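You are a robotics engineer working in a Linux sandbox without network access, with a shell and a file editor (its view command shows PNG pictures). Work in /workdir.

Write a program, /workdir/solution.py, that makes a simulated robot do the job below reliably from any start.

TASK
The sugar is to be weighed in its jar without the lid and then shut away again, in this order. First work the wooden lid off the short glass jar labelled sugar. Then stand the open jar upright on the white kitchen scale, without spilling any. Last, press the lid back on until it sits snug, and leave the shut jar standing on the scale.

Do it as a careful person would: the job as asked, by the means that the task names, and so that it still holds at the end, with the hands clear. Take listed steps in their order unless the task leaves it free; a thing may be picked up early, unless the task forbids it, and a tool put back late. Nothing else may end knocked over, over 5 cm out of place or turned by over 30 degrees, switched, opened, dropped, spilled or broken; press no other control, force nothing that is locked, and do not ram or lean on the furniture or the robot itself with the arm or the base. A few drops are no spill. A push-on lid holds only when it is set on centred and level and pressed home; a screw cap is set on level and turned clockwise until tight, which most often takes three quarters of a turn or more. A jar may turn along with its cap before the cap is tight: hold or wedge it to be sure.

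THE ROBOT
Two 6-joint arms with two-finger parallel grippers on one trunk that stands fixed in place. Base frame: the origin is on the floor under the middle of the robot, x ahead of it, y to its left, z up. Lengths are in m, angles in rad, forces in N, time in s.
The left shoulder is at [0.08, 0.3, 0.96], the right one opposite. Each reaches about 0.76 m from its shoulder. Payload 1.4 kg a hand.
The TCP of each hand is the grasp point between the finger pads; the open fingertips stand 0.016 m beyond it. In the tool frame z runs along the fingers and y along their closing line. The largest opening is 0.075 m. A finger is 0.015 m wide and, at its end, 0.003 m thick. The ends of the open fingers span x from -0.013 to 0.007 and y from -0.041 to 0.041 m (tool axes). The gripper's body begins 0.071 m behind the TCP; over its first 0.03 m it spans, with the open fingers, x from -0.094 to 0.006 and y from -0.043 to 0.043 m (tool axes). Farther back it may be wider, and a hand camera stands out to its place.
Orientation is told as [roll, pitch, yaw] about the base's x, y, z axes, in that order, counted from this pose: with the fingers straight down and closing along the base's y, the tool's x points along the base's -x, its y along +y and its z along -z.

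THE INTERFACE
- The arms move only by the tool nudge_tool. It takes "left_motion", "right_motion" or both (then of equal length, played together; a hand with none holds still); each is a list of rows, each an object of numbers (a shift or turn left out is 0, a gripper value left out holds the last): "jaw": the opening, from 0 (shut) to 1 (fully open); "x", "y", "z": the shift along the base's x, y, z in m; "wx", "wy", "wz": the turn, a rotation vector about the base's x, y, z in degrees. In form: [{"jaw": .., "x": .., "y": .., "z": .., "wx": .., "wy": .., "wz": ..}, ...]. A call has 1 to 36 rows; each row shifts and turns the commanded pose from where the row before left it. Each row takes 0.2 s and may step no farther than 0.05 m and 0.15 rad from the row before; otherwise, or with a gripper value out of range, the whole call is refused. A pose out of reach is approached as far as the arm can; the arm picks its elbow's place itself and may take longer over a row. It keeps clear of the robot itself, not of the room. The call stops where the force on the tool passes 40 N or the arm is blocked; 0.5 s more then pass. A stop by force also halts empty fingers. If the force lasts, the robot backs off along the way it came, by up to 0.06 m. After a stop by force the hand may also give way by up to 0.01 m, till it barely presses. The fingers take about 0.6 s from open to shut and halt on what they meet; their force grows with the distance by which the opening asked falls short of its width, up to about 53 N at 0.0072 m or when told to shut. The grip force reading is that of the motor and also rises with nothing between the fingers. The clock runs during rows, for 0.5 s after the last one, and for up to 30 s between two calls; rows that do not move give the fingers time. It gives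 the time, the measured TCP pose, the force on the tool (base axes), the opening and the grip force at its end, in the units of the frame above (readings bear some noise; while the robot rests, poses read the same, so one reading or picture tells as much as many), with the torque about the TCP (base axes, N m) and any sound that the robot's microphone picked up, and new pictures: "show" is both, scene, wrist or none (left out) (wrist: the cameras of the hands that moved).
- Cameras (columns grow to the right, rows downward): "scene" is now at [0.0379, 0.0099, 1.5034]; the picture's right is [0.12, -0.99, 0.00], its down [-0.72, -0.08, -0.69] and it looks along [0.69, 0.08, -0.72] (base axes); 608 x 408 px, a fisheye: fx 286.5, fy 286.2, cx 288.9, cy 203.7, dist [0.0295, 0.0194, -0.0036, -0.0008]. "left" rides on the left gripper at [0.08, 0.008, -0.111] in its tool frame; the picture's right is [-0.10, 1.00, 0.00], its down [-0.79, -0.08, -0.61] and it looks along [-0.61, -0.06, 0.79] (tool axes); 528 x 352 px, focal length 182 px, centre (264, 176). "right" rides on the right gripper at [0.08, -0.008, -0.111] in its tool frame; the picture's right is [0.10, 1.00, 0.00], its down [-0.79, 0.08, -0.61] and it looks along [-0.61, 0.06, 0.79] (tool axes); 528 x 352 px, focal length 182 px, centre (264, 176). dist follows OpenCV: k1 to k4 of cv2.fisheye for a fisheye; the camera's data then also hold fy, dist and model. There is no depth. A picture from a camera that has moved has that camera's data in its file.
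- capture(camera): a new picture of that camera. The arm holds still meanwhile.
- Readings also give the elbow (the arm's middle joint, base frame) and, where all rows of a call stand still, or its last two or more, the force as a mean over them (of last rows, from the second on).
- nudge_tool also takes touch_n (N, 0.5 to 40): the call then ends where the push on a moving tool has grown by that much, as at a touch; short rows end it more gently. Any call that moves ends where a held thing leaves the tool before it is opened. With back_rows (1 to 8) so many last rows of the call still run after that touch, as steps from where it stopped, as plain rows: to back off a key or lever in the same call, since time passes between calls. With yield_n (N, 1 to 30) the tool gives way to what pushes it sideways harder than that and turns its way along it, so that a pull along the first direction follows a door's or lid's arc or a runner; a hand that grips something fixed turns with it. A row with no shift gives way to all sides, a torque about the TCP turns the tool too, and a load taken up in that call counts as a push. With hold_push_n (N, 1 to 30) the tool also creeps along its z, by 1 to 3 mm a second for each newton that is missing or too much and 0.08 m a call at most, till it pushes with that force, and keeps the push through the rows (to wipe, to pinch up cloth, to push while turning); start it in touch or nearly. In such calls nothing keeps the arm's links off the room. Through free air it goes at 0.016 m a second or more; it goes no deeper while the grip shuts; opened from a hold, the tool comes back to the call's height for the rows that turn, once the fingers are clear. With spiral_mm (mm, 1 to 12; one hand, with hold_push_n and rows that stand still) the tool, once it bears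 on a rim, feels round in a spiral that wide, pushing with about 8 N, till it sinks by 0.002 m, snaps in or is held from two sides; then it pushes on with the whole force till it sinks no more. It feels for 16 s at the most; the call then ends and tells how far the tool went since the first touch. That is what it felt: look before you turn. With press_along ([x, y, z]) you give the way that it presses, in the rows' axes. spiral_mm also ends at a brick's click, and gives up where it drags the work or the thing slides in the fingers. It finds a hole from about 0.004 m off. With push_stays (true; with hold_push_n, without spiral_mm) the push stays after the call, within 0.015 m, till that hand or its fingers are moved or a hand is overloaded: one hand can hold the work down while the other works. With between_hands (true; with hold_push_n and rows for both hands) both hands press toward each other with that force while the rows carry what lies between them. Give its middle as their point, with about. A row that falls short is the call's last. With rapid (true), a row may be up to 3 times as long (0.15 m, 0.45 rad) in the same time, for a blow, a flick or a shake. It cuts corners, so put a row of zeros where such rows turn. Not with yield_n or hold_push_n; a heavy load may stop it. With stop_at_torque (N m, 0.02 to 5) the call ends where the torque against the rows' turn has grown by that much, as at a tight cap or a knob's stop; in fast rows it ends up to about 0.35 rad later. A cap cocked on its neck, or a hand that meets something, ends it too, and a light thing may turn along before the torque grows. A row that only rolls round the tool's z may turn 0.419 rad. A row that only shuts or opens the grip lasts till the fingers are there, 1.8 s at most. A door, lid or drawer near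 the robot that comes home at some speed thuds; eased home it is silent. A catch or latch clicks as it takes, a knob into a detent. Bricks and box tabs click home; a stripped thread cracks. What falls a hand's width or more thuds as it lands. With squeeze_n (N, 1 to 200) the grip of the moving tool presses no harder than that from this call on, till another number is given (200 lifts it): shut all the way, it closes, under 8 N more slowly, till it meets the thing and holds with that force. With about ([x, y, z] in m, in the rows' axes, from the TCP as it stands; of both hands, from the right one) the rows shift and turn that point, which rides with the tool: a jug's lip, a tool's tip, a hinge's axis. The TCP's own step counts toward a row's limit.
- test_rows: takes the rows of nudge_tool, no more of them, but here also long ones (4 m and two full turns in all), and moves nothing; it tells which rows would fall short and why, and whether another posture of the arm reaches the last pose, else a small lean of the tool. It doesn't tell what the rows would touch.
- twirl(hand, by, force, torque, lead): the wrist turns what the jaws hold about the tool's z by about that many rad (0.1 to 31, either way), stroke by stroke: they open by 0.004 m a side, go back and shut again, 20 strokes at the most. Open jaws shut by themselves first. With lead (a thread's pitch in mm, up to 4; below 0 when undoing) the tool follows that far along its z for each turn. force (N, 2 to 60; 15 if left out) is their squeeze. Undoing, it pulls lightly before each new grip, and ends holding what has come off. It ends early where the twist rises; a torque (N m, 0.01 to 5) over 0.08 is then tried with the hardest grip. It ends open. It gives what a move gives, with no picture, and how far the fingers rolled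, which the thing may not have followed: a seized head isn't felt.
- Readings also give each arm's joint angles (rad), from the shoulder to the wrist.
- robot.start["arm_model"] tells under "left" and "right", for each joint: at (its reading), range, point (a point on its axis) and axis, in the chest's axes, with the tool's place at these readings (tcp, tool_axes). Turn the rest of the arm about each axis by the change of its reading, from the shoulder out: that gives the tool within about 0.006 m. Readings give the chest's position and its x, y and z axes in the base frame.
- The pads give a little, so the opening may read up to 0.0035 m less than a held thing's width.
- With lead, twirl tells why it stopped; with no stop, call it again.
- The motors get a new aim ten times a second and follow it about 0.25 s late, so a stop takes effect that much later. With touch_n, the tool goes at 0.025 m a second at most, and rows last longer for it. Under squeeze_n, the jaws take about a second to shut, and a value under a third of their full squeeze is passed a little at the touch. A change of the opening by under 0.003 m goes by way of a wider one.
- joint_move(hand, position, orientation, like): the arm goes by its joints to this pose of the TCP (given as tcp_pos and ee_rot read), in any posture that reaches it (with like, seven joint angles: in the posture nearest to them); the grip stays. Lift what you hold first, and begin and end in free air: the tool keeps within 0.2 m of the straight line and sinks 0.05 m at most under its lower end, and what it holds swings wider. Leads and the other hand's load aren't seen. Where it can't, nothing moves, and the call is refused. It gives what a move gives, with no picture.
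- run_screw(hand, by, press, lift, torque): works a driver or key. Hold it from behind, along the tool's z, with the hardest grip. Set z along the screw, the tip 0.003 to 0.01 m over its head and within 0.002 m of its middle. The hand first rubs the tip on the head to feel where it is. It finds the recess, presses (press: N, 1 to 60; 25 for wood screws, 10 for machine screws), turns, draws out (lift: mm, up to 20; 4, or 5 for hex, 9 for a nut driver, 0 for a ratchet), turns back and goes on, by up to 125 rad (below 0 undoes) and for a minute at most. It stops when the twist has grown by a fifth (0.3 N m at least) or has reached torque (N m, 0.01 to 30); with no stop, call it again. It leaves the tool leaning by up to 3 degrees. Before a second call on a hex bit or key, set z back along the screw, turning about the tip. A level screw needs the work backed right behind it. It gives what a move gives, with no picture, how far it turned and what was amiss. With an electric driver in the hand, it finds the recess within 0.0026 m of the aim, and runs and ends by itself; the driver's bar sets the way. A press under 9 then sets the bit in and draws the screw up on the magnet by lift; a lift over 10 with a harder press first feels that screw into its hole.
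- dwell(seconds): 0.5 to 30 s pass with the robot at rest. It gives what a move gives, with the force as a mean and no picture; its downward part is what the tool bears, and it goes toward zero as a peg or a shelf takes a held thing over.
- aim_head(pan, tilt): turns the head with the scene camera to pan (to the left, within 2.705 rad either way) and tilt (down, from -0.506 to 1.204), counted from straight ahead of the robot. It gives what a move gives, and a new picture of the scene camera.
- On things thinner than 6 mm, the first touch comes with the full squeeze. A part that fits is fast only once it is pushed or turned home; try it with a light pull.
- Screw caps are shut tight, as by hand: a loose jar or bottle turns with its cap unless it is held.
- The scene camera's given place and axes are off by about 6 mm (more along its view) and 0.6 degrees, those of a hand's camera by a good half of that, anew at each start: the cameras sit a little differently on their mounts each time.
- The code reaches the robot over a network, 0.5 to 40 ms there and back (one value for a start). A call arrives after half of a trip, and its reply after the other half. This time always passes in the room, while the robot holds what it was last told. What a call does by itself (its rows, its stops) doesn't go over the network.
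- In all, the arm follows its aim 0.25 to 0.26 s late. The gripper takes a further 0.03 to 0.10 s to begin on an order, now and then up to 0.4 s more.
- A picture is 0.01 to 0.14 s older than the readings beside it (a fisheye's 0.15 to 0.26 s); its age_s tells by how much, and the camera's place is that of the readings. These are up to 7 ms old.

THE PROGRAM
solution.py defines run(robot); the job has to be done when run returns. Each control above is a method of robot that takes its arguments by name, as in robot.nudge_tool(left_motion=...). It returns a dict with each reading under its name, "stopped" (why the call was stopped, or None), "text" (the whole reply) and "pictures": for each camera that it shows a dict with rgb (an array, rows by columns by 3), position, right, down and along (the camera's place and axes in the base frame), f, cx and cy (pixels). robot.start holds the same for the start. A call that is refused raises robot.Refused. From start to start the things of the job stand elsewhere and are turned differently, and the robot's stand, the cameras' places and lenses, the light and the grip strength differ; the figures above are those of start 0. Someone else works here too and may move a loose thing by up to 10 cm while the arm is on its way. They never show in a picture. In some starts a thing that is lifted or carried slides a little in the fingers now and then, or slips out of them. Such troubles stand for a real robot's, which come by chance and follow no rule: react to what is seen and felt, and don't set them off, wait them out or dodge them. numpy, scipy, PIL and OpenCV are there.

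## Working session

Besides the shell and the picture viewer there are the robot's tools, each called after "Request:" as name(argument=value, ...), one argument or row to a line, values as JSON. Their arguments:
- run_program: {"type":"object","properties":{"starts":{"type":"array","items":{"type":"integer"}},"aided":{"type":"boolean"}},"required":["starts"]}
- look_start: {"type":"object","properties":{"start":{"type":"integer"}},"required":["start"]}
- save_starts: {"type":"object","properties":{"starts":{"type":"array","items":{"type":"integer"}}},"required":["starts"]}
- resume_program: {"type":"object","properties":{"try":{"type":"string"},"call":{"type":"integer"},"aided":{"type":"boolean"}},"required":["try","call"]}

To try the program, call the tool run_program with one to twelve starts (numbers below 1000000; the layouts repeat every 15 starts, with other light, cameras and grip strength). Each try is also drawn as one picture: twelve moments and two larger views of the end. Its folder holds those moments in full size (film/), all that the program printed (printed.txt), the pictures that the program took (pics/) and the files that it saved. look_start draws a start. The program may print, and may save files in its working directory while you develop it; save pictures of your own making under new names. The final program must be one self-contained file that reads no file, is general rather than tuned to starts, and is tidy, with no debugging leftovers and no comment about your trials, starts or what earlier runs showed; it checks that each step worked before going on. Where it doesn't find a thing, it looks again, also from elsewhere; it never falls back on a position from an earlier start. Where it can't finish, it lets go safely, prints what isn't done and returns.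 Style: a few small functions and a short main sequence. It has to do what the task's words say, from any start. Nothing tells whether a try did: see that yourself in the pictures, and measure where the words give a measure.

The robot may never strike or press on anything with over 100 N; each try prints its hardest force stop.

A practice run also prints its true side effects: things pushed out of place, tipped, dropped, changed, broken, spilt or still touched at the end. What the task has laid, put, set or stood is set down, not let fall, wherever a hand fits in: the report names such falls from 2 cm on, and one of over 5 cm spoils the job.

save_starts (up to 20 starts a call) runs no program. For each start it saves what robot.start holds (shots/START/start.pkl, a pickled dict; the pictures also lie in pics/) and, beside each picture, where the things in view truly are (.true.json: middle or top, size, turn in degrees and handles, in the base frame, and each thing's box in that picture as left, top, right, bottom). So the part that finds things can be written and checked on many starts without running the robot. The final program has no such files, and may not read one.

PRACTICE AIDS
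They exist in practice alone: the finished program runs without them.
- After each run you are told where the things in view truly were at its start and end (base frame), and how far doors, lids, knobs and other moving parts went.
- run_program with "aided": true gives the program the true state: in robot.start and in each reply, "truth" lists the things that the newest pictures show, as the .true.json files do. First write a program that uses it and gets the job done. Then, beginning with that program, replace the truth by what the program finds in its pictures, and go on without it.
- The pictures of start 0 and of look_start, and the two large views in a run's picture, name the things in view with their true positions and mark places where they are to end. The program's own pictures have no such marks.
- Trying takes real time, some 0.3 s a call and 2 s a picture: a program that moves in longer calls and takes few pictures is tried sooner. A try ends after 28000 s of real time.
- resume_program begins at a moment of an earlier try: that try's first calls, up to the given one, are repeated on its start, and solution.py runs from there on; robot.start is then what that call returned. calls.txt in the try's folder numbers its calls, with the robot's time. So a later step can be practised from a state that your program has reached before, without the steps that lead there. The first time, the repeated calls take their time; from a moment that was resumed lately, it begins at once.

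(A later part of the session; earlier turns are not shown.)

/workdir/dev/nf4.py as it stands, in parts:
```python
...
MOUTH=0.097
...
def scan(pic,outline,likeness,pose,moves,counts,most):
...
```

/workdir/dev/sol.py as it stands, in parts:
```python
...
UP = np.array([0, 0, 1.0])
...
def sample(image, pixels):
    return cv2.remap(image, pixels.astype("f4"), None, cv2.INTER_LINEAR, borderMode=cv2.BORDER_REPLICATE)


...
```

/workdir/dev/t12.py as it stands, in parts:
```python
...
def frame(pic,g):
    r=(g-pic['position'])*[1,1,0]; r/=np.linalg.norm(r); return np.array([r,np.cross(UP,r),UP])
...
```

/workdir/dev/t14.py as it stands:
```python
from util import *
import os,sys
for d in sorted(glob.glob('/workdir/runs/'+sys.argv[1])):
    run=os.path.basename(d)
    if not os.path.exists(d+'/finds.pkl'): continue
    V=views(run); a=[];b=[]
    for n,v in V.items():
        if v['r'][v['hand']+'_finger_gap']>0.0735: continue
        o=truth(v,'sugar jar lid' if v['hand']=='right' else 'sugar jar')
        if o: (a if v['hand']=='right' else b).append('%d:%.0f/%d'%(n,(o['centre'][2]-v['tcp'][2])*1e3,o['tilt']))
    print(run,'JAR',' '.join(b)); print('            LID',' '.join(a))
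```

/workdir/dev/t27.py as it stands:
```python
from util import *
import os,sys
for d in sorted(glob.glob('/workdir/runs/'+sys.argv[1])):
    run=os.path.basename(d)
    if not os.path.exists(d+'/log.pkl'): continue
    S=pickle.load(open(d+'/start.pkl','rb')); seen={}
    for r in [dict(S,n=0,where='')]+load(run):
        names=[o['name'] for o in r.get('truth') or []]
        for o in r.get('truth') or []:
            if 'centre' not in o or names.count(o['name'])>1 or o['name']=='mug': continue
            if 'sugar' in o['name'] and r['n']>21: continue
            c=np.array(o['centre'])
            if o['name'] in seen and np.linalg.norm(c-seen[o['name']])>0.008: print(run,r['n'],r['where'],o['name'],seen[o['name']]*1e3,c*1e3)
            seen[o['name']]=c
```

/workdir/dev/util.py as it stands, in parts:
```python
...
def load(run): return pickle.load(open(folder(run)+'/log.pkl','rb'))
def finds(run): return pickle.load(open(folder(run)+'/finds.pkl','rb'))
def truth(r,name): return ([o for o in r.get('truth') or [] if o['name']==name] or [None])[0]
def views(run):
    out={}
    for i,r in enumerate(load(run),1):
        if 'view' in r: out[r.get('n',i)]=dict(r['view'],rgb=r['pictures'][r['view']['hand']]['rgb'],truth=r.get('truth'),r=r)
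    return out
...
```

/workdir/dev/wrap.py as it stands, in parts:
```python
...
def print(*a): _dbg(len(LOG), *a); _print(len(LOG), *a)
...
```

```bash
cd /workdir && cat runs/021_start3/debug.txt | cut -c1-260; cat shots/0/pics/*scene.true.json | head -c 3000
```

```text
       spot_scale [650. -79. 898.] [  -0. 1000.   -0.]
       spot_edge 0.55
6 lay_out left t 9 [ 466.9   46.5 1073.7] az -23 th 47.0 roll 0.8 turn [ 0.  -2.8  1.2] gap 0.075 [('jar', array([584., 248., 880.]), 0), ('lid', array([584., 248., 880.]), 0)]
       spot_scale [640. -71. 898.] [  -0. 1000.   -0.]
       spot_jar [604. 256. 880.]
10 fetch/close_in left t 16 [ 472.4  274.6 1056.2] az -4 th 67.3 roll 0.0 turn [ 0.3 -2.3  1.5] gap 0.075 [('jar', array([584., 248., 880.]), 0), ('lid', array([584., 248., 880.]), 0)]
       find_lid [601.2 252.1 876.6] 0.885 0.861
12 fetch/close_in left t 19 [535.9 256.8 956.6] az -4 th 68.2 roll 0.1 turn [ 0.2 -2.3  1.6] gap 0.075 [('jar', array([584., 248., 880.]), 0), ('lid', array([584., 248., 880.]), 0)]
       find_lid [601.7 252.9 879.2] 0.894 0.977
15 fetch/close_in left t 22 [571.9 254.5 943.8] az -4 th 67.8 roll -0.0 turn [ 0.2 -2.2  1.4] gap 0.075 [('jar', array([584., 248., 880.]), 0), ('lid', array([584., 248., 880.]), 0)]
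       find_lid [601.6 254.4 879.3] 1.002 1.0
19 fetch/close_in left t 25 [595.5 255.3 945.1] az -4 th 68.2 roll -0.1 turn [ 0.2 -2.2  1.5] gap 0.075 [('jar', array([585., 248., 880.]), 0), ('lid', array([585., 248., 880.]), 0)]
25 fetch/carry left t 31 [594.1 254.1 952.5] az -4 th 67.0 roll 0.2 turn [ 0.3 -1.9  1.2] gap 0.0704 [('jar', array([583., 248., 887.]), 1), ('lid', array([584., 248., 887.]), 1)]
       find_lid [599.3 253.2 886. ] 0.744 0.789
28 fetch/carry left t 34 [594.9 254.9 957.4] az -4 th 67.8 roll 0.1 turn [ 0.3 -1.8  1.2] gap 0.0704 [('jar', array([584., 248., 892.]), 0), ('lid', array([585., 248., 892.]), 0)]
       find_lid [600.3 254.  891.5] 0.737 0.828
38 fetch/carry left t 43 [587.2 104.7 957.6] az -39 th 68.6 roll 0.1 turn [ 0.4 -2.2  1.8] gap 0.0704 [('jar', array([574.,  98., 893.]), 0), ('lid', array([574.,  98., 893.]), 0)]
       find_lid [591.1 101.1 891.7] 0.728 0.812
43 fetch left t 48 [586.7 103.1 945.2] az -40 th 67.9 roll 0.2 turn [ 0.2 -2.3  1.8] gap 0.075 [('jar', array([573.,  97., 880.]), 0), ('lid', array([573.,  97., 880.]), 0)]
       find_lid [589.5  99.9 878.4] 0.77 0.837
53 open_jar/close_in right t 60 [ 549.   -19.3 1054.8] az 69 th 76.6 roll 1.0 turn [-0.8  0.9 -1.1] gap 0.0748 [('jar', array([572.,  95., 880.]), 0), ('lid', array([572.,  95., 880.]), 0)]
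       find_lid [586.4 128.7 872.6] 0.931 0.778
56 open_jar/close_in right t 64 [565.8  68.1 994.7] az 70 th 78.1 roll -0.7 turn [-1.   0.4 -1. ] gap 0.0748 [('jar', array([572.,  95., 880.]), 0), ('lid', array([572.,  95., 880.]), 0)]
       find_lid [574.8  95.  879.6] 0.663 0.86
64 open_jar/close_in right t 70 [564.4  66.7 986.8] az 70 th 77.8 roll 0.2 turn [-1.   0.6 -0.9] gap 0.0748 [('jar', array([572.,  95., 880.]), 0), ('lid', array([572.,  95., 880.]), 0)]
       find_lid [574.9  94.3 879.9] 0.838 0.91
67 open_jar/close_in right t 73 [572.6  87.2 988.5] az 70 th 77.9 roll 0.2 turn [-1.1  0.7 -0.8] gap 0.0748 [('jar', array([572.,  95., 880.]), 0), ('lid', array([572.,  95., 880.]), 0)]
   !! 73 open_jar/go None ['heard: pop']
75 open_jar right t 80 [ 574.9   88.1 1007. ] az 70 th 76.7 roll 1.6 turn [-1.   0.4 -1. ] gap 0.069 [('jar', array([572.,  96., 880.]), 0), ('lid', array([574.,  95., 896.]), 3)]
       find_lid [577.2 119.2 911.3] 0.573 0.303
       spot_scale [649. -79. 898.] [  -0. 1000.   -0.]
83 weigh/close_in left t 91 [538.  141.9 946.9] az -40 th 79.8 roll -0.9 turn [-0.1 -2.3  1.8] gap 0.0749 [('jar', array([572.,  96., 880.]), 0), ('lid', array([ 616., -224.,  902.]), 2)]
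       find_glass [591.6  96.7 881.9] 0.608 0.833
86 weigh/close_in left t 93 [540.6 138.8 957.8] az -40 th 79.9 roll -0.5 turn [-0.2 -2.1  1.9] gap 0.0749 [('jar', array([572.,  96., 880.]), 0), ('lid', array([ 616., -224.,  902.]), 2)]
       find_glass [590.5  97.9 879.7] 0.563 0.743
92 weigh/close_in left t 98 [568.3 116.7 945.6] az -40 th 80.3 roll 0.2 turn [-0.2 -2.4  1.7] gap 0.0749 [('jar', array([572.,  96., 880.]), 0), ('lid', array([ 617., -225.,  902.]), 2)]
       find_glass [591.2  96.7 884. ] 0.583 0.775
96 weigh/close_in left t 101 [582.8 101.  941.4] az -40 th 77.9 roll -1.9 turn [-0.1 -0.   1.7] gap 0.0749 [('jar', array([572.,  96., 880.]), 0), ('lid', array([ 617., -225.,  903.]), 2)]
101 weigh/carry left t 107 [590.8 100.6 985.4] az -40 th 81.7 roll 1.2 turn [-0.1 -1.9  1.8] gap 0.0698 [('jar', array([577.,  95., 917.]), 3), ('lid', array([ 617., -225.,  903.]), 2)]
       find_glass [593.9  98.7 918.4] 0.436 0.53
111 weigh/carry left t 117 [623.5 -45.7 979.4] az -28 th 80.3 roll 0.4 turn [-0.3 -2.   1.6] gap 0.0698 [('jar', array([609., -51., 909.]), 1), ('lid', array([ 617., -225.,  903.]), 2)]
       find_glass [627.6 -49.3 914. ] 0.515 0.697
118 weigh left t 125 [ 564.4   28.6 1031.4] az -49 th 75.5 roll -0.3 turn [-0.1 -2.   1.3] gap 0.0749 [('jar', array([610., -50., 898.]), 0), ('lid', array([ 617., -226.,  904.]), 2)]
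       find_glass [627.6 -47.  891.3] 0.574 0.655
120 shut_jar right t 128 [ 558.2  -92.3 1030. ] az 34 th 76.9 roll 1.8 turn [-0.4  0.6 -1.2] gap 0.0677 [('jar', array([610., -50., 898.]), 0), ('lid', array([558., -87., 914.]), 5)]
       find_glass [611.7 -54.1 898.7] 0.648 0.63
123 shut_jar right t 131 [ 605.8  -57.8 1032.9] az 35 th 77.9 roll 0.1 turn [-0.4  0.8 -1.1] gap 0.0677 [('jar', array([610., -50., 898.]), 0), ('lid', array([606., -52., 918.]), 5)]
124 shut_jar left t 132 [ 565.3   28.9 1032.8] az -49 th 75.7 roll -0.2 turn [-0.1 -2.1  1.5] gap 0.0749 [('jar', array([610., -50., 898.]), 0), ('lid', array([606., -52., 918.]), 5)]
       find_glass [616.9 -51.7 899.5] 0.597 0.781
       find_glass [629.1 -47.8 900.6] 0.634 0.632
       find_lid [624.  -46.5 923.7] 0.912 0.517
       find_lid [623.7 -49.2 917.5] 0.577 0.423
126 shut_jar right t 133 [ 609.6  -54.7 1033. ] az 35 th 77.6 roll 0.2 turn [-0.4  1.  -1.1] gap 0.0677 [('jar', array([610., -50., 898.]), 0), ('lid', array([610., -49., 919.]), 5)]
127 shut_jar left t 134 [ 565.2   29.  1032.8] az -49 th 75.7 roll -0.2 turn [-0.1 -2.1  1.4] gap 0.0749 [('jar', array([610., -50., 898.]), 0), ('lid', array([610., -49., 919.]), 5)]
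       find_glass [616.9 -50.2 899.4] 0.563 0.667
       find_glass [630.  -49.  900.5] 0.589 0.632
       find_lid [621.6 -38.8 923.4] 0.932 0.558
       find_lid [627.4 -46.6 917.9] 0.618 0.449
131 shut_jar right t 137 [ 613.4  -57.6 1033.7] az 35 th 78.1 roll -0.3 turn [-0.4  0.9 -0.9] gap 0.0677 [('jar', array([610., -50., 898.]), 0), ('lid', array([613., -50., 919.]), 6)]
132 shut_jar left t 138 [ 565.2   29.  1033.2] az -49 th 75.8 roll -0.2 turn [-0.1 -2.   1.4] gap 0.0749 [('jar', array([610., -50., 898.]), 0), ('lid', array([613., -50., 919.]), 6)]
       find_glass [612.2 -56.2 898.3] 0.441 0.653
       find_glass [628.  -47.1 899.4] 0.602 0.62
       find_lid [635.1 -46.3 925.5] 0.923 0.552
       find_lid [652.2 -37.6 915.9] 0.455 0.333
146 shut_jar right t 150 [ 593.9  -65.4 1018.8] az 35 th 80.7 roll -0.1 turn [-0.   0.5 -1.1] gap 0.0677 [('jar', array([597., -56., 898.]), 0), ('lid', array([594., -59., 905.]), 9)]
   !! 147 shut_jar/press None ['heard: snap']
148 shut_jar right t 155 [ 598.   -62.4 1011.6] az 35 th 80.6 roll -0.3 turn [-0.1  0.5 -1. ] gap 0.0677 [('jar', array([598., -56., 898.]), 1), ('lid', array([598., -56., 898.]), 1)]
152 shut_jar right t 159 [ 524.4 -109.2  937.8] az 35 th 66.1 roll 2.3 turn [-0.6  0.7 -0.9] gap 0.0749 [('jar', array([598., -56., 898.]), 0), ('lid', array([598., -56., 898.]), 0)]
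       find_lid [604.3 -57.9 898.2] 0.947 0.973
153 shut_jar left t 160 [ 566.2   29.1 1036.1] az -49 th 76.2 roll 0.2 turn [-0.1 -2.4  1.5] gap 0.0749 [('jar', array([598., -56., 898.]), 0), ('lid', array([598., -56., 898.]), 0)]
153 Done.
{"time_s": 0.0, "things": [{"name": "sugar jar", "centre": [0.513, -0.002, 0.934], "size": [0.072, 0.072, 0.108], "yaw": 5.0, "tilt": 0, "foot_top_z": [0.88, 0.988], "box": [302, 221, 331, 253]}, {"name": "kitchen scale pan", "top": [0.58, -0.162, 0.898], "size": [0.146, 0.14], "yaw": 0.0}, {"name": "kitchen scale", "centre": [0.58, -0.18, 0.889], "size": [0.17, 0.22, 0.018], "yaw": 0.0, "tilt": 0, "foot_top_z": [0.88, 0.898], "box": [340, 202, 418, 255]}, {"name": "cutlery drawer", "centre": [0.698, 0.285, 0.743], "handles": [[0.474, 0.285, 0.769]], "moves": "slides", "axis": [-1.0, 0.0, 0.0], "now": 0.0, "shut_open": [0.0, 0.4], "box": [134, 235, 317, 281]}, {"name": "sugar jar lid", "centre": [0.513, -0.002, 0.987], "size": [0.071, 0.071, 0.02], "yaw": 5.0, "tilt": 0, "foot_top_z": [0.977, 0.997], "box": [303, 204, 332, 230]}, {"name": "left food cupboard door", "centre": [0.513, -0.214, 0.475], "handles": [[0.474, -0.214, 0.757]], "moves": "turns", "axis": [0.0, 0.0, -1.0], "pivot": [0.506, -0.02, 0.105], "now": 0.0, "shut_open": [0.0, 95.0], "box": [304, 255, 440, 347]}, {"name": "slice of bread", "centre": [0.834, -0.35, 0.893], "corners": [[0.886, -0.394, 0.89], [0.876, -0.297, 0.893], [0.775, -0.315, 0.897], [0.79, -0.403, 0.889]], "top_z": 0.899, "box": [399, 165, 434, 188]}, {"name": "side plate", "centre": [0.835, -0.35, 0.89], "size": [0.2, 0.197, 0.02], "yaw": -90.0, "tilt": 0, "foot_top_z": [0.88, 0.9], "box": [390, 157, 444, 194]}, {"name": "teaspoon", "centre": [0.805, 0.405, 0.887], "size": [0.14, 0.029, 0.014], "yaw":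 -18.0, "tilt": 0, "foot_top_z": [0.88, 0.894], "handles": [[0.787, 0.411, 0.887]], "box": [200, 153, 218, 172]}]}
```

```bash
cd /workdir/dev && python t27.py '02[012]*' | head -30; cat t24.py; ls /workdir/runs/022_start18 /workdir/runs/022_start18/film
```

```text
020_start6 82 weigh egg [ 791. -513.  908.] [ 834. -515.  909.]
020_start8 81 weigh egg [ 791. -463.  908.] [ 834. -465.  909.]
022_start23 75 weigh egg [ 791. -463.  908.] [ 834. -465.  909.]
from nf4 import *
from t12 import frame
from multiprocessing import Pool
import os,sys
cv2.setNumThreads(1)
KW={'find_lid':(lid_outline,LM,dict(ke=1,wc=0,K=3)),'find_glass':(glass_outline,GM,dict(ke=.25,we=3))}
def one(run):
    V=views(run); out=[]
    for name,n,a,old in finds(run):
        if not name.startswith('find'): continue
        v=V[n]; w=v['r']['where']; J=truth(v,'sugar jar')
        if J is None or v['r'][v['hand']+'_finger_gap']<0.0735 and not(w=='shut_jar' and a[1]>0.02): continue
        if w=='shut_jar' and v['hand']=='left': continue
        T=np.array(J['centre'])-[0,0,.054]; o,m,kw=KW[name]
        p,c,s=locate(v,o,m,a[0],a[1],**kw)
        F=frame(v,T); wrong=locate(v,o,m,p[:3]+F[1]*0.11*(-1)**n,0.025,**kw)[1]
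        out.append((run,n,v['hand'],w,name,a[1],p[:3]-T,old[0]-T,c,wrong,F,np.linalg.norm(T[:2]-v['position'][:2])))
    return out
if __name__=='__main__':
    runs=[os.path.basename(d) for d in sorted(glob.glob('/workdir/runs/02[12]*'))]
    with Pool(2) as P: R=sum(P.map(one,runs),[])
    pickle.dump(R,open('all.pkl','wb'))
/workdir/runs/022_start18:
calls.txt
debug.txt
film
film.png
finds.pkl
log.pkl
pics
printed.txt
solution.py
start.pkl

/workdir/runs/022_start18/film:
00_0s.png
01_6s.png
02_12s.png
03_18s.png
04_29s.png
05_40s.png
06_45s.png
07_57s.png
08_67s.png
09_78s.png
10_84s.png
11_86s.png
```

View /workdir/start0/pics/000_scene.png

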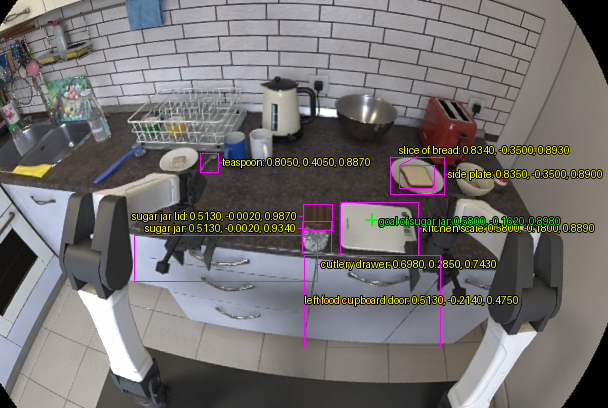

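```bash
cd /workdir/dev && python t14.py '02[12]*' | grep -A1 -E "start(0|3|18|19|22|24) " ; python util.py 021_start0 84 112 | cut -c1-220; cat ../runs/021_start0/printed.txt | tail -5
```

```text
021_start0 JAR 25:-12/1 28:-12/0 32:-11/0 94:-14/2 97:-81/0
            LID 70:-2/2 98:-1/3
--
021_start3 JAR 25:-12/1 28:-11/0 38:-11/0 101:-14/3 111:-16/1
            LID 75:-4/3 120:-9/5 123:-8/5 126:-7/5 131:-8/6 146:-7/9 148:-7/1
--
022_start18 JAR 30:-10/0 33:-10/0 43:-8/1
            LID 81:1/0
022_start19 JAR 24:-13/1 27:-13/1 50:-14/1 73:-13/0 76:-13/0 81:-12/2 115:32/0
            LID 116:-6/0
--
022_start22 JAR 23:-16/1 26:-16/0 47:-14/1 50:-14/0 55:-13/1 125:-18/1 135:-20/2
            LID 103:-6/0 144:-21/12 147:-20/13 152:-21/13 156:-20/14 173:-19/4
--
022_start24 JAR 27:-15/0 30:-15/0 40:-15/1 94:-18/1 104:-20/2
            LID 69:-4/2 113:-4/7 116:-5/8 123:-5/8 132:-4/8 143:-3/12 147:-4/14
84 weigh/close_in/look l 1 d [0. 0. 0.] [0. 0. 0.] at [524.5  14.7 941.1] th 78.3 lead [ 1.6 -3.3  1.7] [-0.9 -0.3  0. ] F [-2.   2.6  0.4] 0.0751 0.0  
85 eigh/close_in/reach/go l 2 d [ 16.8 -14.9   0.6] [ 0.1 -0.9 -0.3] at [542.4  -1.5 946.8] th 79.8 lead [ 0.5 -2.  -3.4] [-0.3  0.4 -0.2] F [-4.2  3.  -0.1] 0.0751 0.0  
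86 eigh/close_in/reach/go l 1 d [-1.1  1.3 -5.2] [ 0.4  0.6 -0.1] at [542.1  -1.  943.3] th 79.3 lead [-0.4 -1.2 -5.1] [-0.2  0.6 -0.3] F [-1.1  0.9  1.6] 0.0751 0.1  
87 eigh/close_in/reach/go l 1 d [-0.8  0.8 -1.7] [ 0.1  0.2 -0.1] at [542.   -1.  942.4] th 79.2 lead [-1.1 -0.4 -5.8] [-0.2  0.6 -0.3] F [-0.2  0.8  1.6] 0.0751 0.0  
88 eigh/close_in/reach/go l 1 d [-0.7  0.8 -0.8] [ 0.   0.1 -0. ] at [541.5  -0.5 941.8] th 79.2 lead [-1.3 -0.2 -6. ] [-0.1  0.7 -0.4] F [0.4 0.5 1.9] 0.0751 0.1  
89 weigh/close_in/look l 1 d [0. 0. 0.] [0. 0. 0.] at [541.5  -0.5 941.8] th 79.2 lead [-1.3 -0.2 -6. ] [-0.1  0.7 -0.4] F [-0.7  0.8  1.9] 0.0751 0.0  
90 weigh/close_in/grip l 3 d [0. 0. 0.] [0. 0. 0.] at [541.6  -0.3 941.8] th 79.2 lead [-1.4 -0.4 -6. ] [-0.1  0.8 -0.5] F [-0.1 -0.5  1.8] 0.0703 52.8  
91 weigh/carry/go l 6 d [ 7.7 -4.3 52.4] [-3.6 -5.   0.1] at [539.4   0.4 944.7] th 77.9 lead [ 8.4 -5.4 43.5] [-4.1 -5.6 -0.2] F [ 2.  -0.2 -5.6] 0.0703 53.0  
92 weigh/carry/go l 3 d [ 1.1  0.2 24.2] [-0.5 -0.2  0.4] at [540.7   0.5 965.1] th 77.8 lead [ 8.2 -5.3 47.3] [-4.3 -6.2 -0.1] F [-1.5  1.  -7. ] 0.0703 52.9  
93 weigh/carry/reach/go l 1 d [0. 0. 0.] [0. 0. 0.] at [540.8   0.5 965.1] th 77.8 lead [ 8.1 -5.3 47.3] [-4.3 -6.2 -0.1] F [-0.2 -0.8 -5. ] 0.0703 52.8  
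94 weigh/carry/look l 1 d [0. 0. 0.] [0. 0. 0.] at [540.8   0.5 965.2] th 77.8 lead [ 8.1 -5.3 47.2] [-4.3 -6.2 -0.1] F [-0.3  0.5 -6.3] 0.0703 52.8  
95 weigh/carry/go l 2 d [  4.4 -18.2   5.3] [-0.3 -1.   1.8] at [ 553.1  -19.6 1009.1] th 84.8 lead [ 0.2 -3.4  8.5] [-1.3 -0.8 -0.5] F [-0.8  0.4 -0.3] 0.0001 41.4  stopped in row 2 (left hand): the held thing left the 
97 look l 1 d [0. 0. 0.] [0. 0. 0.] at [ 553.1  -19.6 1009.1] th 84.8 lead [0. 0. 0.] [0. 0. 0.] F [-0.1 -0.4  0.2] 0.0001 40.5  
98 look r 1 d [0. 0. 0.] [0. 0. 0.] at [ 572.4 -325.1 1014.1] th 75.7 lead [ 1.1 -1.9  4.6] [ 0.8 -0.2 -0.3] F [0.4 0.1 0.4] 0.0684 52.8  
95 Not finished: stopped in row 2 (left hand): the held thing left the tool; the commanded pose is now the measured one
```

```bash
cd /workdir/dev && python util.py 022_start19 14 50 | cut -c1-220; python util.py 022_start18 66 84 | cut -c1-250
```

```text
14 etch/close_in/reach/go l 1 d [-0.2 -1.9 -6. ] [-0.   0.7 -0.2] at [654.9 115.4 941. ] th 66.6 lead [ 0.  -2.6 -2.4] [-0.9  0.7 -0.4] F [-8.3  3.9  0.2] 0.0747 0.1  
15 fetch/close_in/look l 1 d [0. 0. 0.] [0. 0. 0.] at [655.1 115.5 941.5] th 66.6 lead [-0.2 -2.7 -2.9] [-0.9  0.7 -0.4] F [-4.4  2.4  0.4] 0.0747 0.1  
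16 etch/close_in/reach/go l 2 d [20.  -6.8 -0.1] [-0.  -0.1  0. ] at [674.1 109.3 942.9] th 66.8 lead [ 0.9 -3.3 -4.5] [-0.9  0.8 -0.5] F [-8.7  2.9 -0.1] 0.0747 0.0  
17 etch/close_in/reach/go l 1 d [ 0.9 -1.4 -0.8] [-0.1 -0.1 -0.1] at [675.  107.4 941.4] th 66.9 lead [ 0.9 -2.8 -3.8] [-0.8  0.8 -0.2] F [-8.8  2.4  0.9] 0.0747 0.1  
18 fetch/close_in/look l 1 d [0. 0. 0.] [0. 0. 0.] at [675.2 108.1 941.7] th 66.9 lead [ 0.7 -3.5 -4.1] [-0.8  0.8 -0.2] F [-4.   0.5  1. ] 0.0747 0.0  
19 fetch/close_in/grip l 3 d [0. 0. 0.] [0. 0. 0.] at [675.3 107.7 941.6] th 66.9 lead [ 0.6 -3.1 -4. ] [-0.7  0.8 -0.4] F [-6.7  2.6 -0.6] 0.0711 57.2  
20 fetch/carry/go l 6 d [12.2 -3.6 55.2] [-2.  -6.8  0.2] at [675.3 107.3 945.5] th 66.3 lead [12.8 -6.3 47.3] [-2.7 -6.6 -0.3] F [-10.2   3.5  -4.8] 0.0711 56.6  
21 fetch/carry/reach/go l 1 d [0. 0. 0.] [0. 0. 0.] at [675.6 106.9 946.3] th 66.4 lead [12.5 -5.9 46.5] [-2.6 -6.6 -0.2] F [-3.2  1.5 -5.2] 0.0711 56.8  
22 fetch/carry/reach/go l 1 d [-0.3  1.1  8.1] [ 0.2 -0.7  0.2] at [675.7 107.2 947.2] th 66.5 lead [12.1 -5.1 53.7] [-2.5 -7.2 -0.1] F [ 4.9 -1.  -4. ] 0.0711 57.0  
23 fetch/carry/reach/go l 1 d [-0.4  0.8  7.2] [ 0.1 -0.6  0.1] at [675.6 107.4 948.9] th 66.5 lead [11.8 -4.6 59.2] [-2.4 -7.7 -0.1] F [ 0.6 -0.9 -5.7] 0.0711 56.8  
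24 fetch/carry/look l 1 d [0. 0. 0.] [0. 0. 0.] at [675.6 107.4 949. ] th 66.6 lead [11.8 -4.6 59.1] [-2.4 -7.6 -0.1] F [ 2.1  0.3 -6. ] 0.0711 56.4  
25 fetch/carry/go l 1 d [0.1 0.4 6.1] [ 0.2 -0.7 -0. ] at [675.7 107.9 955.2] th 67.0 lead [11.8 -4.7 59. ] [-2.7 -7.7 -0.1] F [-0.1  0.2 -6.7] 0.0711 57.1  
26 fetch/carry/reach/go l 1 d [0. 0. 0.] [0. 0. 0.] at [675.7 107.9 955.2] th 67.2 lead [11.8 -4.7 59. ] [-2.7 -7.6  0.1] F [ 1.2  0.1 -6.2] 0.0711 56.7  
27 fetch/carry/look l 1 d [0. 0. 0.] [0. 0. 0.] at [675.8 107.9 955.3] th 67.2 lead [11.7 -4.7 58.9] [-2.7 -7.6  0.1] F [ 0.2  0.5 -5.5] 0.0711 57.7  
28 fetch/carry/go l 2 d [-18.1  -2.3   0.7] [-0.5 -0.1 -4.2] at [659.5 104.3 965.1] th 68.0 lead [10.  -3.4 49.8] [-2.5 -7.  -0.8] F [ 8.7 -2.1 -2.8] 0.0711 56.5  
29 fetch/carry/go l 3 d [-20.2  -1.2  -8.6] [ 0.5  0.2 -5.5] at [647.5  98.  995.9] th 73.5 lead [ 1.8  1.7 10.4] [-0.7 -1.4 -0.5] F [ 7.3 -3.1  0.1] 0.0673 56.2  
30 back_off/release/bear l 5 d [ -8.8   3.1 -43.2] [2.1 6.9 0.1] at [647.1  98.2 994.1] th 73.3 lead [ -6.6   4.5 -31. ] [ 1.3  5.3 -0.1] F [-0.2 -0.6  2.3] 0.0673 56.0  
31 back_off/release l 3 d [0. 0. 0.] [0. 0. 0.] at [643.   99.3 979. ] th 70.4 lead [ -2.5   3.4 -15.9] [ 0.4  2.5 -0.2] F [-0.4 -0.5  1.7] 0.0751 0.1  
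32 back_off/go l 4 d [-55.3  26.2  32.5] [-1.5 -2.4 -0.5] at [585.4 128.3 987.5] th 69.9 lead [-0.1  0.6  8.2] [-0.7 -0.6 -0.4] F [ 7.  -1.6  0.1] 0.0751 0.1  
33 fetch/rest/go l 10 d [-228.6  226.4   79.9] [10.7 45.6 24. ] at [ 356.   352.3 1073.4] th 24.3 lead [0.6 3.  2.2] [-0.2 -0.   0.3] F [-0.7 -0.8 -2.9] 0.0751 0.1  
35 fetch/go l 8 d [ 165.6 -214.3  -11.1] [ -6.7 -43.1 -17. ] at [ 520.8  141.2 1069.7] th 68.3 lead [ 1.5 -0.2 -5.3] [ 0.1  0.6 -0.3] F [-1.8  1.3  1.8] 0.0751 0.2  
36 fetch/close_in/look l 1 d [0. 0. 0.] [0. 0. 0.] at [ 520.7  141.1 1069.6] th 68.3 lead [ 1.6 -0.1 -5.2] [ 0.1  0.6 -0.3] F [-0.4  0.8  2. ] 0.0751 0.1  
37 etch/close_in/reach/go l 7 d [  59.6  -20.6 -106.8] [ 0.2  0.6 -0.3] at [577.4 121.8 954.3] th 66.8 lead [ 4.5 -1.4  3.3] [-0.3 -0.2 -0.5] F [-2.5  0.9  1.3] 0.0751 0.1  
38 fetch/close_in/look l 1 d [0. 0. 0.] [0. 0. 0.] at [577.3 121.3 954.4] th 66.8 lead [ 4.6 -0.9  3.2] [-0.3 -0.2 -0.5] F [-3.6  0.8  0. ] 0.0751 0.2  
39 etch/close_in/reach/go l 2 d [ 34.9 -11.5  -9.4] [-0.1 -0.2  0.4] at [614.  107.9 950.3] th 67.9 lead [ 2.7  1.  -2.1] [-0.1  0.6 -0.1] F [-8.9  3.2 -0.3] 0.0751 0.0  
40 etch/close_in/reach/go l 1 d [ 1.5  1.4 -8.7] [1.1 0.6 0.5] at [615.6 110.5 941.3] th 66.9 lead [ 2.7 -0.2 -1.8] [ 0.1  0.5 -0. ] F [-8.   2.5  0.5] 0.0751 0.1  
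41 etch/close_in/reach/go l 1 d [-0.1 -1.2  0.3] [ 0.2 -0.2  0. ] at [615.3 109.4 941.5] th 66.9 lead [ 2.9 -0.4 -1.8] [0.3 0.3 0.1] F [-3.7  2.1  1.5] 0.0751 0.1  
42 fetch/close_in/look l 1 d [0. 0. 0.] [0. 0. 0.] at [615.3 109.4 941.5] th 66.9 lead [ 2.9 -0.4 -1.8] [0.3 0.3 0.1] F [-4.7  1.3  0. ] 0.0751 0.0  
43 etch/close_in/reach/go l 2 d [20.1 -8.2  0.4] [ 0.1  0.1 -0.2] at [635.7 101.2 942.4] th 67.1 lead [ 2.5 -0.3 -2.2] [ 0.4  0.6 -0. ] F [-9.1  3.3  0.5] 0.0751 0.0  
44 fetch/close_in/look l 1 d [0. 0. 0.] [0. 0. 0.] at [636.  101.2 942.8] th 67.2 lead [ 2.2 -0.3 -2.6] [ 0.4  0.7 -0. ] F [-5.8  2.2  0.6] 0.0751 0.0  
45 fetch/close_in/grip l 3 d [0. 0. 0.] [0. 0. 0.] at [636.  101.1 942.9] th 67.0 lead [ 2.2 -0.2 -2.7] [ 0.2  0.7 -0.1] F [-5.6  2.4  0.9] 0.0692 56.7  
46 fetch/carry/go l 6 d [11.9 -4.3 51.2] [-2.2 -6.2 -0. ] at [635.9 100.6 945.9] th 66.3 lead [14.3 -4.  45.4] [-2.4 -6.2 -0.1] F [-0.7  0.  -7.2] 0.0692 56.8  
47 fetch/carry/reach/go l 1 d [0. 0. 0.] [0. 0. 0.] at [636.1 101.1 945.6] th 66.2 lead [14.1 -4.5 45.7] [-2.4 -6.3 -0.1] F [-1.6  0.9 -5.1] 0.0692 56.6  
48 fetch/carry/reach/go l 1 d [-0.5  0.   8.4] [-0.4 -0.5 -0. ] at [636.3 102.  946.8] th 66.1 lead [13.4 -5.4 52.9] [-2.8 -7.  -0.2] F [ 3.6  0.2 -4.9] 0.0692 56.9  
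49 fetch/carry/reach/go l 1 d [-0.7 -0.9  7.2] [-0.4 -0.7 -0. ] at [636.1 101.  951.6] th 66.4 lead [12.8 -5.3 55.2] [-3.1 -7.3 -0.3] F [ 2.1 -0.2 -4.6] 0.0692 57.0  
50 fetch/carry/look l 1 d [0. 0. 0.] [0. 0. 0.] at [636.1 100.9 951.6] th 66.4 lead [12.8 -5.2 55.2] [-3.1 -7.3 -0.2] F [ 1.7 -0.4 -4.7] 0.0692 57.0  
66 _jar/close_in/reach/go r 1 d [-0.7 -1.8  0.7] [-0.1  0.3 -0.1] at [571.6  89.8 993.4] th 78.6 lead [-0.2  0.6 -2.5] [-0.2  0.9 -0.5] F [-4.1 -2.5 -0.3] 0.0748 0.1  
67 _jar/close_in/reach/go r 1 d [-0.7 -0.8  0.3] [ 0.2 -0.4 -0.1] at [571.9  89.8 993.6] th 78.7 lead [-1.2 -0.1 -2.4] [-0.1  0.7 -0.4] F [2.3 0.6 1. ] 0.0748 0.2  
68 _jar/close_in/reach/go r 1 d [-1.  -0.8  0.1] [ 0.1 -0.2  0.1] at [570.8  88.7 989.6] th 78.4 lead [-1.   0.2  1.7] [ 0.2  0.2 -0.3] F [ 3.8  2.4 -0.2] 0.0748 0.0  
69 _jar/close_in/reach/go r 1 d [0.1 0.3 4.1] [ 0.3 -0.5  0.1] at [571.   89.3 990.4] th 78.8 lead [-1.1 -0.   4.9] [ 0.3  0.  -0.2] F [ 2.7  0.7 -0.2] 0.0748 0.0  
70 _jar/close_in/reach/go r 1 d [-0.1 -0.3  3.3] [ 0.1 -0.1  0.1] at [571.2  88.8 990.5] th 78.8 lead [-1.4  0.2  8.1] [ 0.4 -0.1 -0.3] F [ 1.8  1.2 -0.6] 0.0748 0.1  
71 _jar/close_in/reach/go r 1 d [-0.3  0.2  3.2] [ 0.1 -0.2 -0.1] at [570.7  89.4 990.9] th 78.8 lead [-1.1 -0.2 10.9] [ 0.4 -0.2 -0.3] F [ 5.5  2.4 -0.9] 0.0748 0.1  
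72 _jar/close_in/reach/go r 1 d [ 0.2 -0.4  2.8] [ 0.1 -0.1 -0. ] at [570.8  89.3 990.8] th 78.8 lead [-1.  -0.4 13.7] [ 0.5 -0.4 -0.5] F [ 0.6 -0.1 -2.6] 0.0748 0.1  
73 open_jar/close_in/look r 1 d [0. 0. 0.] [0. 0. 0.] at [570.8  89.3 990.8] th 78.8 lead [-1.  -0.4 13.7] [ 0.5 -0.4 -0.5] F [ 0.2 -0.4 -2.5] 0.0748 0.1  
74 open_jar/close_in/grip r 3 d [0. 0. 0.] [0. 0. 0.] at [572.   88.5 991.2] th 78.8 lead [-2.2  0.4 13.3] [ 0.6 -0.2  0. ] F [ 2.4  1.8 -0.2] 0.0692 54.9  
75 open_jar/go r 2 d [ 4.4  2.4 22.6] [ 1.9 -3.7  0.1] at [572.4  88.7 991.7] th 79.0 lead [ 1.9  2.6 35.4] [ 2.3 -3.8  0.2] F [ 2.1  1.6 -0.4] 0.0692 55.2  
76 open_jar/go r 1 d [0.3 0.3 2.7] [ 0.1 -0.9  0.1] at [572.6  88.1 991.9] th 79.0 lead [ 2.   3.4 37.9] [ 2.4 -4.6  0.3] F [-0.5 -0.5 -2. ] 0.0692 54.8  
77 open_jar/go r 1 d [0.3 0.2 2.7] [ 0.7  1.  -0.2] at [572.6  88.  992.4] th 79.0 lead [ 2.3  3.8 40.1] [ 3.  -3.8  0.2] F [ 3.   3.  -1.8] 0.0692 54.5  
78 open_jar/go r 1 d [0.3 0.3 2.7] [-0.6 -2.7  0.5] at [571.9  88.9 992.7] th 79.0 lead [ 3.2  3.1 42.4] [ 2.5 -6.2  0.6] F [ 5.5  3.1 -2.1] 0.0692 55.0  
79 open_jar/go r 1 d [0.2 0.2 2.7] [ 1.4  2.8 -0.6] at [ 574.5   90.2 1011.9] th 81.6 lead [ 0.9  2.  25.9] [ 1.5 -2.4  0.1] F [ 1.   1.3 -3.5] 0.0692 55.0 pop 
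80 open_jar/go r 1 d [-3.1 -2.5  5.4] [-3.3  3.   0. ] at [ 573.1   89.2 1026.1] th 78.8 lead [-0.8  0.5 17.1] [ 0.5 -1.1 -0.1] F [ 5.7  3.4 -2. ] 0.0692 54.6  
81 open_jar/look r 1 d [0. 0. 0.] [0. 0. 0.] at [ 573.    89.4 1026. ] th 78.8 lead [-0.7  0.3 17.2] [ 0.6 -1.1 -0.2] F [ 1.2  0.6 -2.3] 0.0692 54.7  
82 open_jar/go r 6 d [ -11.1 -118.     1. ] [  0.4   0.2 -20.1] at [ 560.8  -26.3 1035.8] th 79.2 lead [ 0.4 -2.   8.5] [ 0.5 -0.6 -1. ] F [8.5 3.  0.7] 0.0584 0.0  
84 look l 1 d [0. 0. 0.] [0. 0. 0.] at [578.   98.  891.9] th 88.6 lead [ -6.8   2.6 -35. ] [0.9 5.8 0.4] F [-0.1 -0.3  0. ] 0.0696 54.8  stopped in row 1 (right hand): the held thing left the tool;
```

```bash
cd /workdir/dev && cat > t28.py <<'E'
from util import *
import os,sys
for d in sorted(glob.glob('/workdir/runs/'+sys.argv[1])):
    run=os.path.basename(d); L=load(run); F=finds(run); V=views(run)
    pan=[truth(r,'kitchen scale pan') for r in L if truth(r,'kitchen scale pan')][0]['top']; pan=np.array(pan)
    sc=[(n,o) for nm,n,a,o in F if nm=='spot_scale']
    w=[(n,v) for n,v in V.items() if v['r']['where']=='weigh/look' or v['r']['where']=='weigh']
    if not w: continue
    n,v=w[-1]; J=np.array(truth(v,'sugar jar')['centre'])-[0,0,.054]
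    fe=[(o[0]-(np.array(truth(V[n],'sugar jar')['centre'])-[0,0,.054])) for nm,n,a,o in F if nm=='find_glass' and V[n]['r']['where'].startswith('weigh/close_in')][-1]
    last=[truth(r,'sugar jar') for r in L if truth(r,'sugar jar')][-1]
    print(run,pan[:2]*1e3,'scale err head',[None if o is None else ((o[0]-pan+[0,.018,0])[:2]*1e3).round() for n,o in sc],'glass err',fe*1e3,'set',(J-pan)[:2]*1e3,'end',(np.array(last['centre'])-pan)[:2]*1e3)
E
python t28.py '02[12]*' | sed 's/array//g'
```

```text
021_start1 [ 680. -112.] scale err head [([-0., 10.]), ([-0.,  6.]), ([-0.,  9.])] glass err [1.1 3.3 7.1] set [-14.   7.] end [-13.   7.]
021_start10 [680. -62.] scale err head [([-5., -3.]), ([5., 6.]), ([-5., -3.])] glass err [11.9 -2.   5.7] set [-18.  10.] end [-18.  10.]
021_start12 [ 630. -112.] scale err head [([  9., -11.]), ([-9., -3.]), ([  8., -12.])] glass err [-7.7 -6.2  5.1] set [-10.   9.] end [-9.  9.]
021_start13 [ 680. -112.] scale err head [([22., -5.]), ([7., 8.]), ([23., -4.])] glass err [14.6  1.1  1.6] set [-18.  12.] end [-18.  13.]
021_start14 [630. -62.] scale err head [([32.,  1.]), ([ 5., -0.]), ([28.,  3.])] glass err [12.  -5.5  7.9] set [-16.   9.] end [-19.   6.]
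021_start2 [ 630. -112.] scale err head [([-11.,  -3.]), ([ 7., -1.]), ([-9., -5.])] glass err [17.3 -5.8  0. ] set [-18.  12.] end [-20.  11.]
021_start3 [630. -62.] scale err head [([20.,  1.]), ([10.,  9.]), ([19.,  1.])] glass err [19.2  0.7  4. ] set [-20.  12.] end [-32.   6.]
021_start5 [ 630. -112.] scale err head [([ 7., -4.]), ([3., 1.]), ([ 9., -3.])] glass err [ 9.4 -3.5  2.5] set [-14.  10.] end [-26.   5.]
021_start9 [630. -62.] scale err head [([-10.,   2.]), ([ 4., -1.]), ([-9.,  2.])] glass err [10.2 -8.7 10.9] set [-12.  12.] end [-10.  12.]
022_start15 [ 580. -162.] scale err head [([ 2., -7.]), ([9., 1.]), ([ 2., -7.])] glass err [11.5 -4.6  1.5] set [-12.  10.] end [-12.   9.]
022_start16 [ 680. -112.] scale err head [([ 5., 15.]), ([-3.,  6.]), ([ 4., 13.])] glass err [ 1.2 -1.8  0.3] set [-19.  10.] end [-17.  11.]
022_start17 [ 630. -112.] scale err head [([14.,  6.]), ([ 9., -2.]), ([14.,  6.])] glass err [16.6 -9.4  0.4] set [-19.  10.] end [-21.   9.]
022_start20 [ 630. -112.] scale err head [([-4.,  5.]), ([ 3., -0.]), ([-4.,  5.])] glass err [ 8.6 -5.5  1.8] set [-15.  10.] end [-15.  10.]
022_start22 [ 630. -112.] scale err head [([-6.,  7.]), ([-4.,  3.]), ([-4.,  6.])] glass err [ 2.3 -1.6  7. ] set [-15.   7.] end [-8.  9.]
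022_start23 [580. -62.] scale err head [([-22.,   1.]), ([17.,  8.]), ([-20.,   2.])] glass err [15.2  6.7 -7.5] set [-12.   4.] end [-11.   4.]
022_start24 [630. -62.] scale err head [([5., 8.]), ([ 4., -1.]), ([6., 8.])] glass err [ 8.9 -8.4  7.6] set [-12.  12.] end [ 6. 19.]
022_start25 [680. -62.] scale err head [([-8., -2.]), ([4., 5.]), ([-6., -4.])] glass err [10.2  1.3  1.3] set [-15.   7.] end [-12.   8.]
022_start26 [680. -62.] scale err head [([-20.,  -5.]), ([-6.,  3.]), ([-18.,  -3.])] glass err [-3.3 -5.   3.4] set [-17.  10.] end [-18.   9.]
```

```bash
cd /workdir/dev && cat t12.py | head -20; cat > nf5.py <<'E'
from nf4 import *
def tints(rgb):
    image=cv2.GaussianBlur(rgb.astype('f4'),(0,0),0.8)
    image/=np.median(image[image.mean(2)>np.median(image)],axis=0)
    return np.moveaxis(image/(image.mean(2,keepdims=True)+0.06),2,0)
def locate(pic,outline,colour,guess,span,hinge=None,ke=0.25,K=6,wc=0.25,pick=0):
    root=cv2.GaussianBlur(np.sqrt(pic['rgb'].astype('f4')),(0,0),0.6); colour=colour.astype('f4')
    def coarse(pixels,normals,reach=2):
        return np.tanh(sample(colour,pixels-reach*normals)-sample(colour,pixels+reach*normals))
    def fine(pixels,normals):
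        edge=np.linalg.norm(sample(root,pixels-0.7*normals)-sample(root,pixels+0.7*normals),axis=-1)
        return wc*coarse(pixels,normals,1)+edge/(edge+ke)
    ray=guess+MOUTH*UP-pic['position']; step=2*ray@pic['along']/pic['f']; ray/=np.linalg.norm(ray)
    side=np.cross(UP,ray)/np.hypot(*ray[:2])
    moves=np.c_[np.array([np.cross(ray,side),side,2*ray])*step,np.zeros((3,3))]
    counts=np.ceil(np.array([min(span,0.025),span,span/2])/step).astype(int)
    tilts=[np.zeros(6)]
    if hinge is not None:
        moves=np.r_[moves,[np.r_[0,0,0,hinge*0.05]]]; tilts=np.arange(-7,8)[:,None]*moves[3]; counts[1]=2
    found=np.array([[scan(pic,outline,coarse,np.r_[guess,0,0,0]+t+k*moves[0],moves[1:3],counts[1:],80) for k in range(-counts[0],counts[0]+1)] for t in tilts]).reshape(len(tilts),*2*counts+1,7)
    found=found[found[...,0]==maximum_filter(found[...,0],3)]
    found=found[np.argsort(-found[:,0])[:K]]
    found=found[found[:,0]>=pick*found[0,0]-1e-9] if found[0,0]>0 else found
    for s in (0.5,0.25,0.25,0.12,0.12,0.06):
        found=np.concatenate([scan(pic,outline,fine,f[1:],moves*s,[2]*len(moves),300) for f in found])
        found=found[[found[:,0].argmax()]]
    pose=found[0,1:]
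    return pose,scan(pic,outline,coarse,pose,moves,[0]*len(moves),300)[0,0],found[0,0]
def flid(pic,guess,span,hinge=None,band=(0,.2,.42,.65),top=2,**kw):
    r,g,b=tints(pic['rgb'])
    return locate(pic,lid_outline,np.interp(r-g,band,[0,top,top,0]),guess,span,hinge,**dict(dict(ke=1,wc=0,K=3),**kw))
def fglass(pic,guess,span,**kw):
    r,g,b=tints(pic['rgb'])
    return locate(pic,glass_outline,(g-(r+b)/2)/0.03,guess,span,**kw)
E
cat > t29.py <<'E'
from nf5 import *
from t12 import frame
from multiprocessing import Pool
import os,sys
cv2.setNumThreads(1)
KWS=[dict(band=(-.2,.5,5,6),top=7),dict(),dict(pick=.8),dict(pick=.8,wc=.15),dict(pick=.8,band=(.03,.18,.42,.6),top=1.5,wc=.3),dict(pick=.8,band=(0,.3,.45,.7),top=3)]
def one(run):
    V=views(run); out=[]
    for name,n,a,old in finds(run):
        if name!='find_lid': continue
        v=V[n]; w=v['r']['where']; J=truth(v,'sugar jar')
        if J is None or v['r'][v['hand']+'_finger_gap']<0.0735 or 'close_in' not in w: continue
        T=np.array(J['centre'])-[0,0,.054]; F=frame(v,T); res=[]
        for kw in KWS:
            p,c,s=flid(v,a[0],a[1],**kw); res.append(np.r_[p[:3]-T,c,flid(v,T+F[1]*0.11*(-1)**n,0.025,**kw)[1]])
        out.append((run,n,v['hand'],a[1],F,np.array(res),old[0]-T))
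    return out
if __name__=='__main__':
    runs=[os.path.basename(d) for d in sorted(glob.glob('/workdir/runs/02[12]*'))]
    with Pool(2) as P: R=sum(P.map(one,runs),[])
    G={}
    for r in R:
        ref=np.median([q[6] for q in R if q[0]==r[0] and q[2]==r[2] and q[3]<=0.02] or [r[6]],0)
        G.setdefault((r[2],r[3]),[]).append(np.c_[(r[5][:,:3]-ref)@r[4].T*1e3,r[5][:,3:]*10])
    for k,E in G.items():
        E=np.array(E); print(k,len(E))
        for i in range(len(KWS)): print('   ',i,'mean',E[:,i,:3].mean(0),'std',E[:,i,:3].std(0),'max',np.abs(E[:,i,:3]).max(0),'score min %.1f med %.1f wrong %.1f'%(E[:,i,3].min(),np.median(E[:,i,3]),E[:,i,4].max()))
E
time python t29.py
```

```text
from util import *
import os
def seat_views(pat):
    out=[]
    for d in sorted(glob.glob('/workdir/runs/'+pat)):
        run=os.path.basename(d)
        if not os.path.exists(d+'/finds.pkl'): continue
        V=views(run); F=finds(run)
        for n,v in V.items():
            if not v['r']['where'].startswith('shut_jar'): continue
            g=[f for f in F if f[1]==n and f[0]=='find_glass']; l=[f for f in F if f[1]==n and f[0]=='find_lid']
            J,Ld=truth(v,'sugar jar'),truth(v,'sugar jar lid')
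            if g and l and J and Ld:
                out.append(dict(run=run,n=n,pic={k:v[k] for k in v if k not in('r','truth')},g=g[0][3][0],l=l[0][3][0],ga=g[0][2],la=l[0][2],J=np.array(J['centre'])-[0,0,.054],L=np.array(Ld['centre'])-[0,0,.107],tilt=Ld['tilt']))
    return out
def frame(pic,g):
    r=(g-pic['position'])*[1,1,0]; r/=np.linalg.norm(r); return np.array([r,np.cross(UP,r),UP])
if __name__=='__main__':
    D=seat_views('02[01]*'); pickle.dump(D,open('seat.pkl','wb'))
    for hand in ('left','right'):
('left', 0.045) 25
    0 mean [-2.6 -4.9  0. ] std [ 7.2 13.8  7.6] max [27.3 51.1 23.8] score min 3.8 med 7.8 wrong 2.6
    1 mean [-2.7 -0.1 -2.8] std [1.4 1.3 1.2] max [6.  3.  5.7] score min 7.0 med 7.8 wrong 1.2
    2 mean [-2.7 -0.1 -2.8] std [1.4 1.3 1.2] max [6.  3.  5.7] score min 7.0 med 7.8 wrong 1.8
    3 mean [-2.4 -0.1 -2.8] std [1.5 1.3 1.2] max [5.6 3.1 6. ] score min 7.0 med 7.8 wrong 2.1
    4 mean [-1.8 -0.2 -2.9] std [1.7 1.3 1.2] max [4.8 2.9 6.2] score min 6.6 med 7.4 wrong 2.0
    5 mean [-2.8 -0.1 -2.8] std [1.5 1.3 1.1] max [6.3 3.  5.6] score min 6.7 med 7.8 wrong 1.8
('left', 0.02) 25
    0 mean [ 0.2 -0.3 -0.5] std [0.9 0.8 0.6] max [3.7 3.  1.7] score min 5.6 med 6.7 wrong 2.4
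    1 mean [ 0.1 -0.3 -0.6] std [0.5 0.8 0.5] max [1.  3.  1.7] score min 4.4 med 5.4 wrong 0.8
    2 mean [ 0.1 -0.3 -0.6] std [0.5 0.8 0.5] max [1.  3.  1.7] score min 4.4 med 5.4 wrong 0.8
    3 mean [ 1.5 -0.3 -0.2] std [0.7 0.7 0.6] max [3.1 2.8 1.3] score min 4.7 med 5.5 wrong 1.0
    4 mean [ 2.9 -0.3  0.2] std [0.9 0.7 0.7] max [4.2 2.7 1.6] score min 4.0 med 4.9 wrong 0.7
    5 mean [ 0.1 -0.3 -0.6] std [0.5 0.8 0.5] max [1.  2.9 1.7] score min 4.4 med 5.4 wrong 0.7
('left', 0.01) 25
    0 mean [-1.2  0.2 -0.3] std [0.7 0.7 0.6] max [2.1 2.5 1.5] score min 3.1 med 5.8 wrong 1.4
    1 mean [-1.2  0.2 -0.3] std [0.5 0.7 0.5] max [2.1 2.5 1. ] score min 2.8 med 4.3 wrong 0.8
    2 mean [-1.2  0.2 -0.3] std [0.5 0.7 0.5] max [2.1 2.5 1. ] score min 2.8 med 4.3 wrong 0.8
    3 mean [-0.1  0.2  0.2] std [0.5 0.7 0.5] max [0.8 2.5 1.3] score min 3.3 med 4.6 wrong 0.8
    4 mean [0.8 0.3 0.5] std [0.7 0.7 0.6] max [2.6 2.6 1.9] score min 2.6 med 3.8 wrong 0.6
    5 mean [-1.2  0.2 -0.2] std [0.4 0.8 0.4] max [2.  2.6 1. ] score min 2.8 med 4.3 wrong 1.0
('right', 0.045) 22
    0 mean [ 7.  -0.1 -2.1] std [20.5  5.2  6.2] max [55.7 20.3 21.9] score min 5.3 med 6.6 wrong 3.2
    1 mean [ 0.1 -0.4 -2.7] std [14.4  2.4  3.3] max [48.1  6.1 15.3] score min 5.2 med 7.3 wrong 2.2
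    2 mean [-1.7 -0.2 -2.5] std [11.7  2.   3.2] max [48.1  4.5 15.3] score min 5.8 med 7.3 wrong 2.2
    3 mean [-0.2  0.2 -2.6] std [10.9  1.8  3.2] max [46.2  4.6 15.7] score min 6.4 med 7.5 wrong 2.2
    4 mean [ 2.6  0.3 -2.8] std [11.4  1.9  3.3] max [45.   4.5 15.9] score min 6.1 med 7.1 wrong 2.0
    5 mean [ 2.9 -0.8 -3. ] std [16.2  2.6  3.6] max [45.5  8.5 15.8] score min 5.8 med 6.8 wrong 2.2
('right', 0.02) 22
    0 mean [ 0.   0.4 -2.2] std [2.9 3.7 9.2] max [12.3 16.9 44.2] score min 2.3 med 5.5 wrong 1.8
    1 mean [-1.1 -0.5 -0.6] std [7.8 0.8 1.8] max [36.6  2.1  8.2] score min 1.5 med 4.9 wrong 0.7
    2 mean [ 0.   0.4 -2.2] std [2.9 3.7 9.2] max [12.3 16.9 44.2] score min 1.8 med 4.9 wrong 0.7
    3 mean [ 0.5  0.5 -2.1] std [2.8 3.7 9.2] max [11.5 17.2 43.9] score min 1.8 med 5.0 wrong 0.8
    4 mean [ 0.7  0.5 -1.9] std [5.1 3.4 9.7] max [21.6 15.7 45.8] score min 2.0 med 4.5 wrong 0.4
    5 mean [ 0.   0.4 -2.2] std [2.9 3.7 9.2] max [12.3 16.9 44.2] score min 1.8 med 5.0 wrong 0.7
('right', 0.01) 22
    0 mean [-0.6  0.7  0.3] std [0.7 2.3 1.3] max [ 2.3 10.6  5.9] score min 2.1 med 4.3 wrong 1.5
    1 mean [-0.6  0.6  0.3] std [0.7 2.  1.3] max [2.3 9.  5.9] score min 1.5 med 3.8 wrong 1.4
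    2 mean [-0.5  0.6  0.3] std [0.8 2.  1.3] max [2.3 9.  5.9] score min 1.5 med 3.8 wrong 1.4
    3 mean [-0.2  0.8  0.4] std [0.7 2.  1. ] max [2.2 8.8 4.3] score min 1.5 med 3.9 wrong 1.4
    4 mean [0.1 0.9 0.4] std [1.  2.1 0.7] max [3.1 8.9 2.9] score min 0.9 med 3.5 wrong 0.6
    5 mean [-0.1  0.7  0.6] std [2.6 2.  2.7] max [11.4  9.  12.7] score min 1.4 med 3.8 wrong 1.4
real	1m57.274s
user	3m30.261s
sys	0m8.067s
```

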